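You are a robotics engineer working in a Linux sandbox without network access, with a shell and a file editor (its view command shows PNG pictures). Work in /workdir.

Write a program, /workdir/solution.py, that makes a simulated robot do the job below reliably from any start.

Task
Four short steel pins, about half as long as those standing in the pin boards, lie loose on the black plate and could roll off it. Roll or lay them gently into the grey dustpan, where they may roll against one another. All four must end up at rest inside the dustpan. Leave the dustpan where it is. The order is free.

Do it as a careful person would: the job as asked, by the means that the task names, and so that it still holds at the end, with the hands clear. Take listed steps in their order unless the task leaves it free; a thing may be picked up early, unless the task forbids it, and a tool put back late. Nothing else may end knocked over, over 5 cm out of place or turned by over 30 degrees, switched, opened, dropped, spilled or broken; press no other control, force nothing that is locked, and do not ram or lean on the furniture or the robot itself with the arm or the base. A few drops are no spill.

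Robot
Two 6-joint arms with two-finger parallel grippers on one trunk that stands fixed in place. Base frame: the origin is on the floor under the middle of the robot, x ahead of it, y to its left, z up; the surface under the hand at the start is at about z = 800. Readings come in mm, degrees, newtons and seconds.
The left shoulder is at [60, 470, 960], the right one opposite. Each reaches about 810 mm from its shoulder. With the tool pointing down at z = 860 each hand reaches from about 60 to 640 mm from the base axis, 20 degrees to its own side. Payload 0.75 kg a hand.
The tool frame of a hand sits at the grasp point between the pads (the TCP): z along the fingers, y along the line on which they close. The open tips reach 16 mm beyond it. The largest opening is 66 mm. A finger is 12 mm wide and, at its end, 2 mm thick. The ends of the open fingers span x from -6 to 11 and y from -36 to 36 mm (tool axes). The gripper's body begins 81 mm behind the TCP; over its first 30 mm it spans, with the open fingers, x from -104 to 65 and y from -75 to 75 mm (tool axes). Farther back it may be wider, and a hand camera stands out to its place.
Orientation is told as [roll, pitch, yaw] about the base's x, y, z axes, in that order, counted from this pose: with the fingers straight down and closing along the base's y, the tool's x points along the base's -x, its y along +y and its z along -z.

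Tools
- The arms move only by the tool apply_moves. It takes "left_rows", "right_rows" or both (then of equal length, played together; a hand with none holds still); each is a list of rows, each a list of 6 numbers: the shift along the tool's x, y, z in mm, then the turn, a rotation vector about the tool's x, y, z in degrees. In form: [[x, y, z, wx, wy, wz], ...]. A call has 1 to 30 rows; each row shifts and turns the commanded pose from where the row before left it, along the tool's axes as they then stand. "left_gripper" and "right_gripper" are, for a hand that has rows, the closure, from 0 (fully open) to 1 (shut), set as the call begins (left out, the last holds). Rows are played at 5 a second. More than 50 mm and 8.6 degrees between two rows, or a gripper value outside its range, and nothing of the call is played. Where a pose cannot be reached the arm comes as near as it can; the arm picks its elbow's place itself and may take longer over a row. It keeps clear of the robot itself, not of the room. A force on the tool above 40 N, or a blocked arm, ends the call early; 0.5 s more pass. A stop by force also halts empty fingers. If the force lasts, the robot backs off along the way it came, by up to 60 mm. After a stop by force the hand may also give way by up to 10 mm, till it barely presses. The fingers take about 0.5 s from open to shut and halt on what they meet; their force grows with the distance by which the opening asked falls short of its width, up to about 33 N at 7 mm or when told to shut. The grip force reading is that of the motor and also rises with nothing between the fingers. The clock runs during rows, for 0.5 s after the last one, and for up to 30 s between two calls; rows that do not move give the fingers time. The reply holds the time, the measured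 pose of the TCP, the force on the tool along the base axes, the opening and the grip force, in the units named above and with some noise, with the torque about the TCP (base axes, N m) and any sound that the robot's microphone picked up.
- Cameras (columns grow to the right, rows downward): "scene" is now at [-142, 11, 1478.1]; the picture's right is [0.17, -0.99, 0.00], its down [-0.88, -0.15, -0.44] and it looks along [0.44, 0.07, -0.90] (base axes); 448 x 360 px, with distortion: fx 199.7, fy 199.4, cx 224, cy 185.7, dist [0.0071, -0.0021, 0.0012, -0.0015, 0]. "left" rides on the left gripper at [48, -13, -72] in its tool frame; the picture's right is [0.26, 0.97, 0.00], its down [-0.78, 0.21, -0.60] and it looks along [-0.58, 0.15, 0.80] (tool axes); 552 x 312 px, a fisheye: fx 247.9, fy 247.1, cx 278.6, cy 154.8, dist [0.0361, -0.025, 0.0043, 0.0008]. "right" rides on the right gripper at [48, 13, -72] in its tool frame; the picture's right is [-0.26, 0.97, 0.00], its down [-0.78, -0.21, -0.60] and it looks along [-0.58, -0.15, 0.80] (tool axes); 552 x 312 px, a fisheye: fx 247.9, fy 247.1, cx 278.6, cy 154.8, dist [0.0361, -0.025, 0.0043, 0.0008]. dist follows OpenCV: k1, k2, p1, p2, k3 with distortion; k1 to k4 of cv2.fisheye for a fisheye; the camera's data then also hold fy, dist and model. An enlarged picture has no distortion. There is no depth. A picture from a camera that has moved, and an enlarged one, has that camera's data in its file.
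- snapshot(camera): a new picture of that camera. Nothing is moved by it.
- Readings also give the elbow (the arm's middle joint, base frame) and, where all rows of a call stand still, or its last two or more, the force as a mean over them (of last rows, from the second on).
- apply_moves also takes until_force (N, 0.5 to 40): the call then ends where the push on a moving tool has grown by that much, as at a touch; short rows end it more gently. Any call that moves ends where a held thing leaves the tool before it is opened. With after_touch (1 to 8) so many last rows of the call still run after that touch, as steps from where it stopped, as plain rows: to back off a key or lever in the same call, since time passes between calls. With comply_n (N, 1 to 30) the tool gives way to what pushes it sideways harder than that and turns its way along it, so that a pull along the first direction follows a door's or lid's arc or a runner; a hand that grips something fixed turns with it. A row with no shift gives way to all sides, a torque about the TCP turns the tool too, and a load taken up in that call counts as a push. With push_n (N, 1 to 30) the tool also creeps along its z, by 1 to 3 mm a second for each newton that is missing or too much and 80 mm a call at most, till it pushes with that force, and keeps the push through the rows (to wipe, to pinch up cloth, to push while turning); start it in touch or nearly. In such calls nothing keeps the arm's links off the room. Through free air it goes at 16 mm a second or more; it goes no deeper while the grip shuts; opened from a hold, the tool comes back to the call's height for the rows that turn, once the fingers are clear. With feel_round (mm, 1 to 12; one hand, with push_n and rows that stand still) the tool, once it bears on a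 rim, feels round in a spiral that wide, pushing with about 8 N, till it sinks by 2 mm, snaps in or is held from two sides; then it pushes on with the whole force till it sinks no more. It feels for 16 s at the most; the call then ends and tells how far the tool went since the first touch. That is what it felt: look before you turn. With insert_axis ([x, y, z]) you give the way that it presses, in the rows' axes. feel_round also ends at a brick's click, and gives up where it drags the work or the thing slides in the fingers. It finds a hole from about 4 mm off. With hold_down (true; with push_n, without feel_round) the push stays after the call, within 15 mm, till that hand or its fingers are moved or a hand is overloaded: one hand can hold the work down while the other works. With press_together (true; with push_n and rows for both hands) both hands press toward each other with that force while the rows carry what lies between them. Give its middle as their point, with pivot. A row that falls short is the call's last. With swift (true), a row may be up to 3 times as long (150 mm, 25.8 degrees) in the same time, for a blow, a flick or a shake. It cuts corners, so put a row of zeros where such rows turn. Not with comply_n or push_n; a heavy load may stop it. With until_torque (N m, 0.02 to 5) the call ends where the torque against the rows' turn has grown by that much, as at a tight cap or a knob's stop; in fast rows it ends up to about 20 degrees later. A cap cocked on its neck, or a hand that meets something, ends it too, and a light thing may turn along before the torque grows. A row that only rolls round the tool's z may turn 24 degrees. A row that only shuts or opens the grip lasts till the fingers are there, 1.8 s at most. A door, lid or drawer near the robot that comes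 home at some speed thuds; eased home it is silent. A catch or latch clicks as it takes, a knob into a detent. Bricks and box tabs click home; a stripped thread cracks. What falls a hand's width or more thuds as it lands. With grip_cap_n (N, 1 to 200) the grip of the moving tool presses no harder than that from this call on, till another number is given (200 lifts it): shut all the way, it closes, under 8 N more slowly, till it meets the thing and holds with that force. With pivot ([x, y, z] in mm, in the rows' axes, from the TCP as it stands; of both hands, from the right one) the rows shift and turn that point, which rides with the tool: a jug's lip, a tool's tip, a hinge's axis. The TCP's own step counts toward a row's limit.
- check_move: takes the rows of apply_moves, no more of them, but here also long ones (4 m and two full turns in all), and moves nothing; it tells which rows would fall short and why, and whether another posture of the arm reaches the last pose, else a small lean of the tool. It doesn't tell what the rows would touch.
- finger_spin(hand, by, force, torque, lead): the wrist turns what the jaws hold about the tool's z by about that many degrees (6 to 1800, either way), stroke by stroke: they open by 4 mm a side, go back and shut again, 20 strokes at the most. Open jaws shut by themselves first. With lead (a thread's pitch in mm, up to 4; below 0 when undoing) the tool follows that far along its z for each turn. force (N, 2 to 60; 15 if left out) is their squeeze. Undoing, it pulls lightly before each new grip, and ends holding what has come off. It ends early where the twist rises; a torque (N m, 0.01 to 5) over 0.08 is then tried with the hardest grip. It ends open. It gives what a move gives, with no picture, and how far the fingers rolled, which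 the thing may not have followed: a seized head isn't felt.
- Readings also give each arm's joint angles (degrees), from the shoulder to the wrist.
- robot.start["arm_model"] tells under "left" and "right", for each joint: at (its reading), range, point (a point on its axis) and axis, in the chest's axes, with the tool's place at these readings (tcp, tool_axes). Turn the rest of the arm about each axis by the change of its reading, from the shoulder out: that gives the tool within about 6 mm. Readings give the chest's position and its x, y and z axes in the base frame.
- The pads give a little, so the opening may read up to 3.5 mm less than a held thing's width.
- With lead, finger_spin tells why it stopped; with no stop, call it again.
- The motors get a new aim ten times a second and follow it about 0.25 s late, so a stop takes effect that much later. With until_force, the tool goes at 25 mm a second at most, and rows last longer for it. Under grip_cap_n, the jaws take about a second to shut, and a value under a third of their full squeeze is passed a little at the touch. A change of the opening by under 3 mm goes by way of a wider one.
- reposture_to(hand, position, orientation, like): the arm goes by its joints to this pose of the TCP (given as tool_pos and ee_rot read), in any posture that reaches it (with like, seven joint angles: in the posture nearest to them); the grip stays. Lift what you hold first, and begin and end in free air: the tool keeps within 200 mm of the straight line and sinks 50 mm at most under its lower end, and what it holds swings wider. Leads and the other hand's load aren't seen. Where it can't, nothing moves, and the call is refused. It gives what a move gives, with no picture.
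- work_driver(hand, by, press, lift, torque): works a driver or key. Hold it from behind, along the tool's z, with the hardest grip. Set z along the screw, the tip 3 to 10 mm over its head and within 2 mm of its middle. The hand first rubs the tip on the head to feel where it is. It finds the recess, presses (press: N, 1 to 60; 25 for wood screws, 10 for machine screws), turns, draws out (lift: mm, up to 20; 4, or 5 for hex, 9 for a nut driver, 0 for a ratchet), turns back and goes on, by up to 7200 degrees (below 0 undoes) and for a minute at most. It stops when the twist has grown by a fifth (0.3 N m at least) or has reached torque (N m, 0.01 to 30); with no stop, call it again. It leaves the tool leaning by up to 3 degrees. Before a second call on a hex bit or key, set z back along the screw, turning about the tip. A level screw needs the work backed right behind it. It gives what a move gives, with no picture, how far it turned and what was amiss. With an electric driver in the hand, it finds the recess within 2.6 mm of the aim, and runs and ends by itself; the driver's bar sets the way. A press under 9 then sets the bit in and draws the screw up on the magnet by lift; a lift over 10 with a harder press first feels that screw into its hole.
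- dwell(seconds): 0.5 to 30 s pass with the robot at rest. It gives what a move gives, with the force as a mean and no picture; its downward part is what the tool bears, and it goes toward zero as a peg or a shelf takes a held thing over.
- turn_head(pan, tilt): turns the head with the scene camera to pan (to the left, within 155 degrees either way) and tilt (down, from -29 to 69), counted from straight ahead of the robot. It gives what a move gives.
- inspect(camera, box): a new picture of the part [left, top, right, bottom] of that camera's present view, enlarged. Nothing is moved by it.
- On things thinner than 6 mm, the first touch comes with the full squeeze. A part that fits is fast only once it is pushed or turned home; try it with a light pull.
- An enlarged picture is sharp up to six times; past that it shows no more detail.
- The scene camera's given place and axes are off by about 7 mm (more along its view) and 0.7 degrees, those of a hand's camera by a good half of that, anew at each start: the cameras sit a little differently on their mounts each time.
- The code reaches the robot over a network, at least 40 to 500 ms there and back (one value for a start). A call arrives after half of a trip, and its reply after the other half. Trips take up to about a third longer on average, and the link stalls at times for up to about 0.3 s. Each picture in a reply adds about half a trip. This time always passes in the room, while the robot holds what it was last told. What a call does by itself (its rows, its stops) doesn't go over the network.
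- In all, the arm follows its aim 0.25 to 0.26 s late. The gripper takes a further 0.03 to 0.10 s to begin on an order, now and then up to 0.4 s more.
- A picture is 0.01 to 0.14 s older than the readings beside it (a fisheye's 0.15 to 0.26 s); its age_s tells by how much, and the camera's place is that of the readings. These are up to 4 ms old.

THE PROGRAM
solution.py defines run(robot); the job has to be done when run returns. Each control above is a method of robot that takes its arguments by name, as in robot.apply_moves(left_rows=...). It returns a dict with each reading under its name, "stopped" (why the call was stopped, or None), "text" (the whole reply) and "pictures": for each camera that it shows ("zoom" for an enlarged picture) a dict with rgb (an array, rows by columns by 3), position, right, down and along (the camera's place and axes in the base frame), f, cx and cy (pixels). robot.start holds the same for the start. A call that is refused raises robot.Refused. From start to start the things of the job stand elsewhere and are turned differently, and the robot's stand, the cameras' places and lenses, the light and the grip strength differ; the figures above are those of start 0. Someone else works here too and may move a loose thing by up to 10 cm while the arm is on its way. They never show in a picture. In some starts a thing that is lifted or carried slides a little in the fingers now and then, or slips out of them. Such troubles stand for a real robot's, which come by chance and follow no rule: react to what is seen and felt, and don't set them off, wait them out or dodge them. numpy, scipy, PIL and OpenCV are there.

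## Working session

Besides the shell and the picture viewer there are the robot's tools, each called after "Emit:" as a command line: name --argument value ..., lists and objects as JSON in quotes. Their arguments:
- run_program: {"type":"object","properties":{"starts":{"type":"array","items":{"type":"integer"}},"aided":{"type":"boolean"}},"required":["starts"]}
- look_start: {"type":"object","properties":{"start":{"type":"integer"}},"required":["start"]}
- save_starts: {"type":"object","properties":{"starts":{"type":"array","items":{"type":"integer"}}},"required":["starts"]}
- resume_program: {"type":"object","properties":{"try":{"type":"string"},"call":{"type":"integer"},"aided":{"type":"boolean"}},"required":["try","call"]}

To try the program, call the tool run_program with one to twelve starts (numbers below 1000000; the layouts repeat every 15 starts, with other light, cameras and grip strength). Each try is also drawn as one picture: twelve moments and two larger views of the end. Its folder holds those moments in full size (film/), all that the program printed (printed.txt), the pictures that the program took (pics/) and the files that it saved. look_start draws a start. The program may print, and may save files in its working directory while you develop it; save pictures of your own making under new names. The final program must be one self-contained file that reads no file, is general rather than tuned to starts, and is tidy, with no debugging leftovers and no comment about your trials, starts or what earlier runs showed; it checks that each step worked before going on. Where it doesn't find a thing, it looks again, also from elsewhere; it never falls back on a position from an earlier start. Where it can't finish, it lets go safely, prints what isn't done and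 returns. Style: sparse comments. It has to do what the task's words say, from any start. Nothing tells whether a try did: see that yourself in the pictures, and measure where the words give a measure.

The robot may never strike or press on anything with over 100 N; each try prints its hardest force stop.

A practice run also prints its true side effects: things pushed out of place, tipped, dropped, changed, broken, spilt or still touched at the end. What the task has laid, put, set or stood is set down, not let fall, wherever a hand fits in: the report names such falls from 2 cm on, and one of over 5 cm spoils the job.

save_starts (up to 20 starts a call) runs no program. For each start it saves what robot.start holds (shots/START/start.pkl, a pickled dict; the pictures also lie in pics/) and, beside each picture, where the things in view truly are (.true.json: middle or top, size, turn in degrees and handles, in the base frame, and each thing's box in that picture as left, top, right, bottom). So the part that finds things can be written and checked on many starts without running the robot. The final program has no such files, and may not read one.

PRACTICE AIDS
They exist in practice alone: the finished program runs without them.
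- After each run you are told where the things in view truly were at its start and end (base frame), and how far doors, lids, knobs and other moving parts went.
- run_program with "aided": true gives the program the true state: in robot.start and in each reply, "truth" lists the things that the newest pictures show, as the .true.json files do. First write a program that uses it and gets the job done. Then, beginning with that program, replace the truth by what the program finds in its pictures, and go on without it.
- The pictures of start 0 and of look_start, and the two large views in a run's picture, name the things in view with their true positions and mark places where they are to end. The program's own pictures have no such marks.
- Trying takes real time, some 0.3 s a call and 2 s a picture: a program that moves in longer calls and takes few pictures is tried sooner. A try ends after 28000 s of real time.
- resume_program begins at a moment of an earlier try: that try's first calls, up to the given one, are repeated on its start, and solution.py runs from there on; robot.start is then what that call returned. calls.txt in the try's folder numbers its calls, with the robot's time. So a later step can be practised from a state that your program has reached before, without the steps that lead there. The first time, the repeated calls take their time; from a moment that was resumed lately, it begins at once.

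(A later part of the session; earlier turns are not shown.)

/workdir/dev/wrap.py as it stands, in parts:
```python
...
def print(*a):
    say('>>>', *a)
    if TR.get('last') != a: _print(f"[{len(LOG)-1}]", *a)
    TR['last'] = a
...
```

```bash
cd /workdir; cat > dev/z2.py <<'E'
import numpy as np
E_={3000:((472,-88,-5),(473,-88),[(429,-70),(405,-83),(518,-89),(451,-86)]),
3001:((421,-5,167),(420,-5),[(429,-13),(482,-13),(393,1),(453,-16)]),
3002:((551,-114,1),(551,-114),[(547,-117),(494,-116),(605,-132),(523,-130)]),
3003:((576,-29,-81),(575,-26),[(587,-75),(553,35),(563,-39),(555,13)]),
3004:((365,140,179),(365,140),[(388,135),(433,134),(312,137),(348,126)]),
3005:((470,2,-144),(469,3),[(518,52),(464,0),(476,21),(434,-23)]),
3006:((480,86,162),(480,86),[(495,78),(544,63),(435,96),(473,85)]),
3007:((556,60,86),(556,57),[(541,-7),(555,67),(539,44),(558,108)]),
3008:((534,18,-27),(536,17),[(526,25),(492,31),(581,-22),(540,5)]),
3009:((457,66,171),(458,66),[(439,65),(482,51),(406,72),(459,54)]),
3010:((533,-38,-105),(533,-38),[(538,9),(539,-19),(523,-46),(521,-86)]),
3011:((555,3,-95),(555,3),[(550,38),(547,-10),(546,14),(545,-48)])}
for s,(p,p0,P) in E_.items():
    c,n=np.cos(np.radians(p[2])),np.sin(np.radians(p[2]))
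    L=sorted((round((x-p[0])*c+(y-p[1])*n),round(-(x-p[0])*n+(y-p[1])*c)) for x,y in P)
    print(s,L,'pan moved',round(np.hypot(p[0]-p0[0],p[1]-p0[1]),1))
E
python3 dev/z2.py; for d in runs/02[567]_*; do echo -n "${d#*start}:$(grep -c 'left the tool' $d/printed.txt) "; done; echo; md5sum solution.py runs/02[567]_*/solution.py | cut -c1-32 | sort | uniq -c
```

```text
3000 [(-67, -1), (-44, 14), (-21, 0), (46, 3)] pan moved 1.0
3001 [(-61, -6), (-34, 4), (-10, 6), (29, 0)] pan moved 1.0
3002 [(-57, -1), (-28, -16), (-4, -3), (54, -19)] pan moved 0.0
3003 [(-67, -13), (-45, -14), (8, -14), (47, 4)] pan moved 3.2
3004 [(-68, 5), (-23, 5), (17, 14), (53, 4)] pan moved 0.0
3005 [(-68, -12), (-16, -12), (6, -2), (44, -1)] pan moved 1.4
3006 [(-68, 2), (-17, 3), (6, 3), (46, 4)] pan moved 0.0
3007 [(-68, 10), (-17, 16), (7, 1), (48, 1)] pan moved 3.0
3008 [(-43, -7), (-10, 3), (11, -9), (60, -14)] pan moved 2.2
3009 [(-27, 11), (-4, 12), (18, 4), (51, 2)] pan moved 1.0
3010 [(-47, -7), (-20, 1), (10, -8), (49, 1)] pan moved 0.0
3011 [(-34, -8), (-10, -10), (14, -7), (52, -6)] pan moved 0.0
210:2 211:0 212:0 213:0 214:1 215:3 216:0 217:0 218:1 219:0 220:0 221:0 222:2 223:4 224:0 3000:0 3001:0 3002:0 3003:2 3004:1 3005:0 3006:1 3007:0 3008:0 3009:0 3010:0 3011:1 
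     28 594a6841419497d36a0658c4c2221025
```

Emit:
run_program --starts '[3012,3013,3014,45012,45013,45014,45000,45002,45003,45007,45008,45004]'

```text
start 3012: the program ran to its end; ended at 302 s after 175 calls; force stops 0; side effects: none; picture: runs/028_start3012/film.png
truly, at the start (base frame, mm): short locating pin middle [356.0, 200.0, 811.0], turned -90.0 degrees; dustpan top [458.0, -45.0, 805.0], turned 22.0 degrees; short locating pin middle [356.0, -300.0, 811.0], turned -90.0 degrees; short locating pin middle [356.0, 280.0, 811.0], turned -90.0 degrees; short locating pin middle [356.0, -380.0, 811.0], turned -90.0 degrees; dustpan middle [423.0, -59.0, 832.0], turned 22.0 degrees; locating pin middle [743.0, -247.0, 1010.0], turned -90.0 degrees; marker pen middle [600.0, -470.0, 809.0], turned -90.0 degrees
truly, at the end (base frame, mm): short locating pin middle [469.0, -34.0, 815.0], turned -155.0 degrees; dustpan top [458.0, -45.0, 805.0], turned 22.0 degrees; short locating pin middle [429.0, -51.0, 814.0], turned 25.0 degrees; short locating pin middle [501.0, -21.0, 815.0], turned -157.0 degrees; short locating pin middle [449.0, -43.0, 814.0], turned 25.0 degrees
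truly, parts that move: long blank flange turns from -100 (shut) to 100 (open) degrees: 0 at the start, 0 to 0 on the way, 0 at the end; long blank flange turns from -100 (shut) to 100 (open) degrees: -0 at the start, -0 to -0 on the way, -0 at the end
All four pins lie in the dustpan.

start 3013: the program ran to its end; ended at 259 s after 153 calls; force stops 0; side effects: none; picture: runs/028_start3013/film.png
truly, at the start (base frame, mm): short locating pin middle [306.0, 200.0, 811.0], turned -90.0 degrees; dustpan top [346.0, -108.0, 805.0], turned 169.0 degrees; short locating pin middle [306.0, -300.0, 811.0], turned -90.0 degrees; short locating pin middle [306.0, 280.0, 811.0], turned -90.0 degrees; short locating pin middle [306.0, -380.0, 811.0], turned -90.0 degrees; dustpan middle [383.0, -115.0, 832.0], turned 169.0 degrees; locating pin middle [693.0, -247.0, 1010.0], turned -90.0 degrees
truly, at the end (base frame, mm): short locating pin middle [329.0, -112.0, 815.0], turned 169.0 degrees; dustpan top [346.0, -108.0, 805.0], turned 169.0 degrees; short locating pin middle [415.0, -115.0, 814.0], turned -11.0 degrees; short locating pin middle [298.0, -106.0, 815.0], turned 169.0 degrees; short locating pin middle [364.0, -110.0, 815.0], turned 169.0 degrees; marker pen middle [550.0, -470.0, 809.0], turned -90.0 degrees; dustpan middle [383.0, -115.0, 832.0], turned 169.0 degrees
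Setback: the pin is no longer where it was.
All four pins lie in the dustpan.

start 3014: the program ran to its end; ended at 279 s after 170 calls; force stops 0; side effects: none; picture: runs/028_start3014/film.png
truly, at the start (base frame, mm): short locating pin middle [356.0, 250.0, 811.0], turned -90.0 degrees; dustpan top [507.0, 10.0, 805.0], turned -6.0 degrees; short locating pin middle [355.0, -250.0, 811.0], turned -90.0 degrees; short locating pin middle [356.0, 330.0, 811.0], turned -90.0 degrees; short locating pin middle [355.0, -330.0, 811.0], turned -90.0 degrees; dustpan middle [469.0, 14.0, 832.0], turned -6.0 degrees; locating pin middle [743.0, -197.0, 1010.0], turned -90.0 degrees
truly, at the end (base frame, mm): short locating pin middle [460.0, 23.0, 814.0], turned 0.0 degrees; dustpan top [507.0, 10.0, 805.0], turned -6.0 degrees; short locating pin middle [525.0, 11.0, 815.0], turned 169.0 degrees; short locating pin middle [502.0, 26.0, 815.0], turned -11.0 degrees; short locating pin middle [560.0, 9.0, 815.0], turned -7.0 degrees
truly, parts that move: long blank flange turns from -100 (shut) to 100 (open) degrees: 0 at the start, 0 to 0 on the way, 0 at the end; long blank flange turns from -100 (shut) to 100 (open) degrees: -0 at the start, -0 to -0 on the way, -0 at the end
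All four pins lie in the dustpan.

start 45012: the program ran to its end; ended at 257 s after 169 calls; force stops 0; side effects: none; picture: runs/028_start45012/film.png
truly, at the start (base frame, mm): short locating pin middle [356.0, 200.0, 811.0], turned -90.0 degrees; dustpan top [458.0, -45.0, 805.0], turned 22.0 degrees; short locating pin middle [355.0, -300.0, 811.0], turned -90.0 degrees; short locating pin middle [356.0, 280.0, 811.0], turned -90.0 degrees; short locating pin middle [355.0, -380.0, 811.0], turned -90.0 degrees; dustpan middle [423.0, -59.0, 832.0], turned 22.0 degrees; locating pin middle [743.0, -247.0, 1010.0], turned -90.0 degrees
truly, at the end (base frame, mm): short locating pin middle [467.0, -24.0, 815.0], turned -153.0 degrees; dustpan top [458.0, -45.0, 805.0], turned 22.0 degrees; short locating pin middle [427.0, -55.0, 814.0], turned 26.0 degrees; short locating pin middle [502.0, -9.0, 815.0], turned -158.0 degrees; short locating pin middle [450.0, -46.0, 815.0], turned 27.0 degrees
truly, parts that move: long blank flange turns from -100 (shut) to 100 (open) degrees: -0 at the start, -0 to -0 on the way, -0 at the end
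Setback: the pin is no longer where it was.
All four pins lie in the dustpan.

start 45013: the program ran to its end; ended at 291 s after 152 calls; force stops 0; side effects: none; picture: runs/028_start45013/film.png
truly, at the start (base frame, mm): short locating pin middle [306.0, 200.0, 811.0], turned -90.0 degrees; dustpan top [346.0, -108.0, 805.0], turned 169.0 degrees; short locating pin middle [305.0, -300.0, 811.0], turned -90.0 degrees; short locating pin middle [306.0, 280.0, 811.0], turned -90.0 degrees; short locating pin middle [305.0, -380.0, 811.0], turned -90.0 degrees; dustpan middle [383.0, -115.0, 832.0], turned 169.0 degrees; locating pin middle [693.0, -247.0, 1010.0], turned -90.0 degrees
truly, at the end (base frame, mm): short locating pin middle [333.0, -123.0, 815.0], turned 170.0 degrees; dustpan top [346.0, -108.0, 805.0], turned 169.0 degrees; short locating pin middle [399.0, -114.0, 814.0], turned 169.0 degrees; short locating pin middle [296.0, -111.0, 815.0], turned 170.0 degrees; short locating pin middle [365.0, -109.0, 815.0], turned -11.0 degrees; dustpan middle [383.0, -115.0, 832.0], turned 169.0 degrees; marker pen middle [550.0, -470.0, 809.0], turned -90.0 degrees
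All four pins lie in the dustpan.

start 45014: the program ran to its end; ended at 288 s after 173 calls; force stops 0; side effects: none; picture: runs/028_start45014/film.png
truly, at the start (base frame, mm): short locating pin middle [356.0, 250.0, 811.0], turned -90.0 degrees; dustpan top [507.0, 10.0, 805.0], turned -6.0 degrees; short locating pin middle [356.0, -250.0, 811.0], turned -90.0 degrees; short locating pin middle [356.0, 330.0, 811.0], turned -90.0 degrees; short locating pin middle [356.0, -330.0, 811.0], turned -90.0 degrees; dustpan middle [469.0, 14.0, 832.0], turned -6.0 degrees
truly, at the end (base frame, mm): short locating pin middle [469.0, 29.0, 814.0], turned -8.0 degrees; dustpan top [506.0, 10.0, 805.0], turned -6.0 degrees; short locating pin middle [523.0, -3.0, 815.0], turned 169.0 degrees; short locating pin middle [506.0, 26.0, 814.0], turned 169.0 degrees; short locating pin middle [562.0, -19.0, 815.0], turned -6.0 degrees
truly, parts that move: long blank flange turns from -100 (shut) to 100 (open) degrees: 0 at the start, 0 to 0 on the way, 0 at the end; long blank flange turns from -100 (shut) to 100 (open) degrees: -0 at the start, -0 to -0 on the way, -0 at the end
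All four pins lie in the dustpan.

start 45000: the program ran to its end; ended at 340 s after 221 calls; force stops 0; side effects: none; picture: runs/028_start45000/film.png
truly, at the start (base frame, mm): short locating pin middle [306.0, 250.0, 811.0], turned -90.0 degrees; dustpan top [473.0, -88.0, 805.0], turned -5.0 degrees; short locating pin middle [305.0, -250.0, 811.0], turned -90.0 degrees; short locating pin middle [306.0, 330.0, 811.0], turned -90.0 degrees; short locating pin middle [305.0, -330.0, 811.0], turned -90.0 degrees; dustpan middle [435.0, -85.0, 832.0], turned -5.0 degrees; locating pin middle [693.0, -197.0, 1010.0], turned -90.0 degrees
truly, at the end (base frame, mm): short locating pin middle [421.0, -75.0, 814.0], turned -14.0 degrees; dustpan top [473.0, -88.0, 805.0], turned -5.0 degrees; short locating pin middle [450.0, -92.0, 815.0], turned 174.0 degrees; short locating pin middle [527.0, -97.0, 815.0], turned -5.0 degrees; short locating pin middle [480.0, -90.0, 815.0], turned -6.0 degrees; marker pen middle [550.0, -420.0, 809.0], turned -90.0 degrees
truly, parts that move: long blank flange turns from -100 (shut) to 100 (open) degrees: 0 at the start, 0 to 0 on the way, 0 at the end; long blank flange turns from -100 (shut) to 100 (open) degrees: -0 at the start, -0 to -0 on the way, -0 at the end
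Setback: stopped in row 15 (right hand): the held thing left the tool; the commanded pose is now the measured one.
Setback: stopped in row 13 (left hand): the held thing left the tool; the commanded pose is now the measured one.
All four pins lie in the dustpan.

start 45002: the program ran to its end; ended at 359 s after 235 calls; force stops 0; side effects: none; picture: runs/028_start45002/film.png
truly, at the start (base frame, mm): short locating pin middle [356.0, 200.0, 811.0], turned -90.0 degrees; dustpan top [551.0, -114.0, 805.0], turned 1.0 degrees; short locating pin middle [356.0, -300.0, 811.0], turned -90.0 degrees; short locating pin middle [356.0, 280.0, 811.0], turned -90.0 degrees; short locating pin middle [356.0, -380.0, 811.0], turned -90.0 degrees; dustpan middle [513.0, -115.0, 832.0], turned 1.0 degrees; locating pin middle [743.0, -247.0, 1010.0], turned -90.0 degrees
truly, at the end (base frame, mm): short locating pin middle [571.0, -108.0, 815.0], turned 180.0 degrees; dustpan top [551.0, -114.0, 805.0], turned 1.0 degrees; short locating pin middle [507.0, -123.0, 814.0], turned 180.0 degrees; short locating pin middle [607.0, -123.0, 815.0], turned 0.0 degrees; short locating pin middle [549.0, -109.0, 815.0], turned -180.0 degrees
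truly, parts that move: long blank flange turns from -100 (shut) to 100 (open) degrees: 0 at the start, 0 to 0 on the way, 0 at the end; long blank flange turns from -100 (shut) to 100 (open) degrees: -0 at the start, -0 to -0 on the way, -0 at the end; long blank flange turns from -100 (shut) to 100 (open) degrees: -0 at the start, -0 to -0 on the way, -0 at the end
Setback: the pin is no longer where it was.
All four pins lie in the dustpan.

start 45003: the program ran to its end; ended at 430 s after 229 calls; force stops 0; side effects: none; picture: runs/028_start45003/film.png
truly, at the start (base frame, mm): short locating pin middle [406.0, 250.0, 811.0], turned -90.0 degrees; dustpan top [575.0, -26.0, 805.0], turned -82.0 degrees; short locating pin middle [405.0, -250.0, 811.0], turned -90.0 degrees; short locating pin middle [406.0, 330.0, 811.0], turned -90.0 degrees; short locating pin middle [405.0, -330.0, 811.0], turned -90.0 degrees; dustpan middle [570.0, 11.0, 832.0], turned -82.0 degrees
truly, at the end (base frame, mm): short locating pin middle [581.0, -42.0, 815.0], turned 99.0 degrees; dustpan top [575.0, -27.0, 805.0], turned -82.0 degrees; short locating pin middle [552.0, 36.0, 814.0], turned -80.0 degrees; short locating pin middle [584.0, -71.0, 815.0], turned -82.0 degrees; short locating pin middle [563.0, -7.0, 815.0], turned 100.0 degrees
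Setback: stopped in row 1 (right hand): the held thing left the tool; the commanded pose is now the measured one.
All four pins lie in the dustpan.

start 45007: the program ran to its end; ended at 348 s after 219 calls; force stops 0; side effects: none; picture: runs/028_start45007/film.png
truly, at the start (base frame, mm): short locating pin middle [356.0, 250.0, 811.0], turned -90.0 degrees; dustpan top [556.0, 57.0, 805.0], turned 87.0 degrees; short locating pin middle [355.0, -250.0, 811.0], turned -90.0 degrees; short locating pin middle [356.0, 330.0, 811.0], turned -90.0 degrees; short locating pin middle [355.0, -330.0, 811.0], turned -90.0 degrees; dustpan middle [554.0, 19.0, 832.0], turned 87.0 degrees; locating pin middle [743.0, -197.0, 1010.0], turned -90.0 degrees
truly, at the end (base frame, mm): short locating pin middle [544.0, -6.0, 814.0], turned 88.0 degrees; dustpan top [556.0, 60.0, 805.0], turned 86.0 degrees; short locating pin middle [556.0, 61.0, 815.0], turned -94.0 degrees; short locating pin middle [542.0, 36.0, 815.0], turned -97.0 degrees; short locating pin middle [557.0, 99.0, 815.0], turned -94.0 degrees
Setback: the pin is no longer where it was.
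All four pins lie in the dustpan.

start 45008: the program ran to its end; ended at 391 s after 218 calls; force stops 0; side effects: none; picture: runs/028_start45008/film.png
truly, at the start (base frame, mm): short locating pin middle [356.0, 250.0, 811.0], turned -90.0 degrees; dustpan top [536.0, 17.0, 805.0], turned -27.0 degrees; short locating pin middle [355.0, -250.0, 811.0], turned -90.0 degrees; short locating pin middle [356.0, 330.0, 811.0], turned -90.0 degrees; short locating pin middle [355.0, -330.0, 811.0], turned -90.0 degrees; dustpan middle [503.0, 34.0, 832.0], turned -27.0 degrees; locating pin middle [743.0, -197.0, 1010.0], turned -90.0 degrees
truly, at the end (base frame, mm): short locating pin middle [530.0, 29.0, 814.0], turned 153.0 degrees; dustpan top [535.0, 17.0, 805.0], turned -27.0 degrees; short locating pin middle [503.0, 26.0, 814.0], turned -28.0 degrees; short locating pin middle [580.0, -23.0, 815.0], turned 152.0 degrees; short locating pin middle [543.0, 5.0, 815.0], turned -27.0 degrees
truly, parts that move: long blank flange turns from -100 (shut) to 100 (open) degrees: 0 at the start, 0 to 0 on the way, 0 at the end; long blank flange turns from -100 (shut) to 100 (open) degrees: -0 at the start, -0 to -0 on the way, -0 at the end
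All four pins lie in the dustpan.

start 45004: the program ran to its end; ended at 248 s after 156 calls; force stops 0; side effects: none; picture: runs/028_start45004/film.png
truly, at the start (base frame, mm): short locating pin middle [306.0, 300.0, 811.0], turned -90.0 degrees; dustpan top [365.0, 140.0, 805.0], turned 179.0 degrees; short locating pin middle [306.0, -200.0, 811.0], turned -90.0 degrees; short locating pin middle [306.0, 380.0, 811.0], turned -90.0 degrees; short locating pin middle [306.0, -280.0, 811.0], turned -90.0 degrees; dustpan middle [403.0, 139.0, 832.0], turned 179.0 degrees; locating pin middle [693.0, -147.0, 1010.0], turned -90.0 degrees
truly, at the end (base frame, mm): short locating pin middle [434.0, 133.0, 814.0], turned -1.0 degrees; dustpan top [365.0, 140.0, 805.0], turned 179.0 degrees; short locating pin middle [355.0, 132.0, 815.0], turned -1.0 degrees; short locating pin middle [411.0, 134.0, 814.0], turned 0.0 degrees; short locating pin middle [325.0, 137.0, 815.0], turned -1.0 degrees; dustpan middle [403.0, 139.0, 832.0], turned 179.0 degrees; marker pen middle [550.0, -370.0, 809.0], turned -90.0 degrees
Setback: the pin is no longer where it was.
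All four pins lie in the dustpan.
```

```bash
cd /workdir; cat > dev/z3.py <<'E'
import numpy as np
E_={3012:((458,-45,22),(458,-45),[(469,-34),(429,-51),(501,-21),(449,-43)]),
3013:((346,-108,169),(346,-108),[(329,-112),(415,-115),(298,-106),(364,-110)]),
3014:((507,10,-6),(507,10),[(460,23),(525,11),(502,26),(560,9)]),
45012:((458,-45,22),(458,-45),[(467,-24),(427,-55),(502,-9),(450,-46)]),
45013:((346,-108,169),(346,-108),[(333,-123),(399,-114),(296,-111),(365,-109)]),
45014:((506,10,-6),(507,10),[(469,29),(523,-3),(506,26),(562,-19)]),
45000:((473,-88,-5),(473,-88),[(421,-75),(450,-92),(527,-97),(480,-90)]),
45002:((551,-114,1),(551,-114),[(571,-108),(507,-123),(607,-123),(549,-109)]),
45003:((575,-27,-82),(575,-26),[(581,-42),(552,36),(584,-71),(563,-7)]),
45007:((556,60,86),(556,57),[(544,-6),(556,61),(542,36),(557,99)]),
45008:((535,17,-27),(536,17),[(530,29),(503,26),(580,-23),(543,5)]),
45004:((365,140,179),(365,140),[(434,133),(355,132),(411,134),(325,137)])}
for s,(p,p0,P) in E_.items():
    c,n=np.cos(np.radians(p[2])),np.sin(np.radians(p[2]))
    L=sorted((round((x-p[0])*c+(y-p[1])*n),round(-(x-p[0])*n+(y-p[1])*c)) for x,y in P)
    print(s,L,'pan moved',round(np.hypot(p[0]-p0[0],p[1]-p0[1]),1))
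E
python3 dev/z3.py
for d in runs/02[5678]_*; do grep -c 'left the tool' $d/printed.txt; done | awk '{n++; s+=$1; if($1)k++} END{print n" tries, "s" slips in "k}'
cat runs/02[5678]_*/printed.txt | sed 's/row [0-9]* ([a-z]* hand)/row/' | sort | uniq -c
md5sum solution.py runs/02[5678]_*/solution.py | cut -c1-32 | sort | uniq -c
grep -nE "truth|open\(|pickle|imwrite|trace|debug" solution.py; grep -c "#" solution.py; grep -n "#" solution.py | cut -c1-140; tail -5 solution.py
```

```text
3012 [(-29, 5), (-8, 5), (14, 6), (49, 6)] pan moved 0.0
3013 [(-69, -6), (-18, -1), (16, 7), (47, 7)] pan moved 0.0
3014 [(-48, 8), (-7, 15), (18, 3), (53, 5)] pan moved 0.0
45012 [(-32, 2), (-8, 2), (16, 16), (54, 17)] pan moved 0.0
45013 [(-53, -4), (-19, -3), (10, 17), (49, 12)] pan moved 0.0
45014 [(-39, 15), (-2, 16), (18, -11), (59, -23)] pan moved 1.0
45000 [(-53, 8), (-23, -6), (7, -1), (55, -4)] pan moved 0.0
45002 [(-44, -8), (-2, 5), (20, 6), (56, -10)] pan moved 0.0
45003 [(-66, -14), (-21, -9), (16, 4), (45, 3)] pan moved 1.0
45007 [(-67, 7), (-25, 12), (1, 0), (39, 2)] pan moved 3.0
45008 [(-33, -7), (-10, 8), (13, -7), (58, -15)] pan moved 1.0
45004 [(-69, 6), (-46, 5), (10, 8), (40, 4)] pan moved 0.0
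39 tries, 21 slips in 12
     39 All four pins lie in the dustpan.
      1 Setback: a pin is not in sight.
     21 Setback: stopped in row: the held thing left the tool; the commanded pose is now the measured one.
     16 Setback: the pin is no longer where it was.
     40 594a6841419497d36a0658c4c2221025
12
25:PIN_BUTT, PIN_SHOULDER, PIN_TIP = -78.0, 73.0, 91.0  # along the pin from its centre of mass
32:TIP_Z, WRIST = 16.0, 200.0  # fingertips beyond the TCP, wrist behind it
200:# Faces with their shade: 2 is the bright plastic, 1 the rubber lip, 0 the plate around them.
476:        # The dustpan's own edges may show a little shifted.
501:# Cross sections of a finger: z, its x range, and its inner and outer face beyond the opening.
582:SLACK = np.array([0.0, 1, 0, 0, 0, 0])  # each joint's sense of motion in which it keeps up with its command
781:# `hold` is the pin in the hand: the hand's pitch, the pin's centre of mass in the tool frame,
782:# and whether its tip points along the hand's yaw (1) or against it (-1).
783:# A lay comes down `push` in front of its pose; `spare` is a second pose for when the first is too tight.
949:    # A pin that lies along x cannot roll toward the plate's near edge.
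1227:        # Fingertips that bear on the ground jam as they close: feel for it, then stand just clear.
1274:        # Fingers that still press as they open would drag the dustpan along.
        print("All four pins lie in the dustpan.")
    elif len(job.laid) == PIN_COUNT:
        print("Not confirmed: four pins were laid, but not all of them show in the dustpan.")
    else:
        print(f"Not done: {PIN_COUNT - len(job.laid)} of the four pins did not get into the dustpan.")
```

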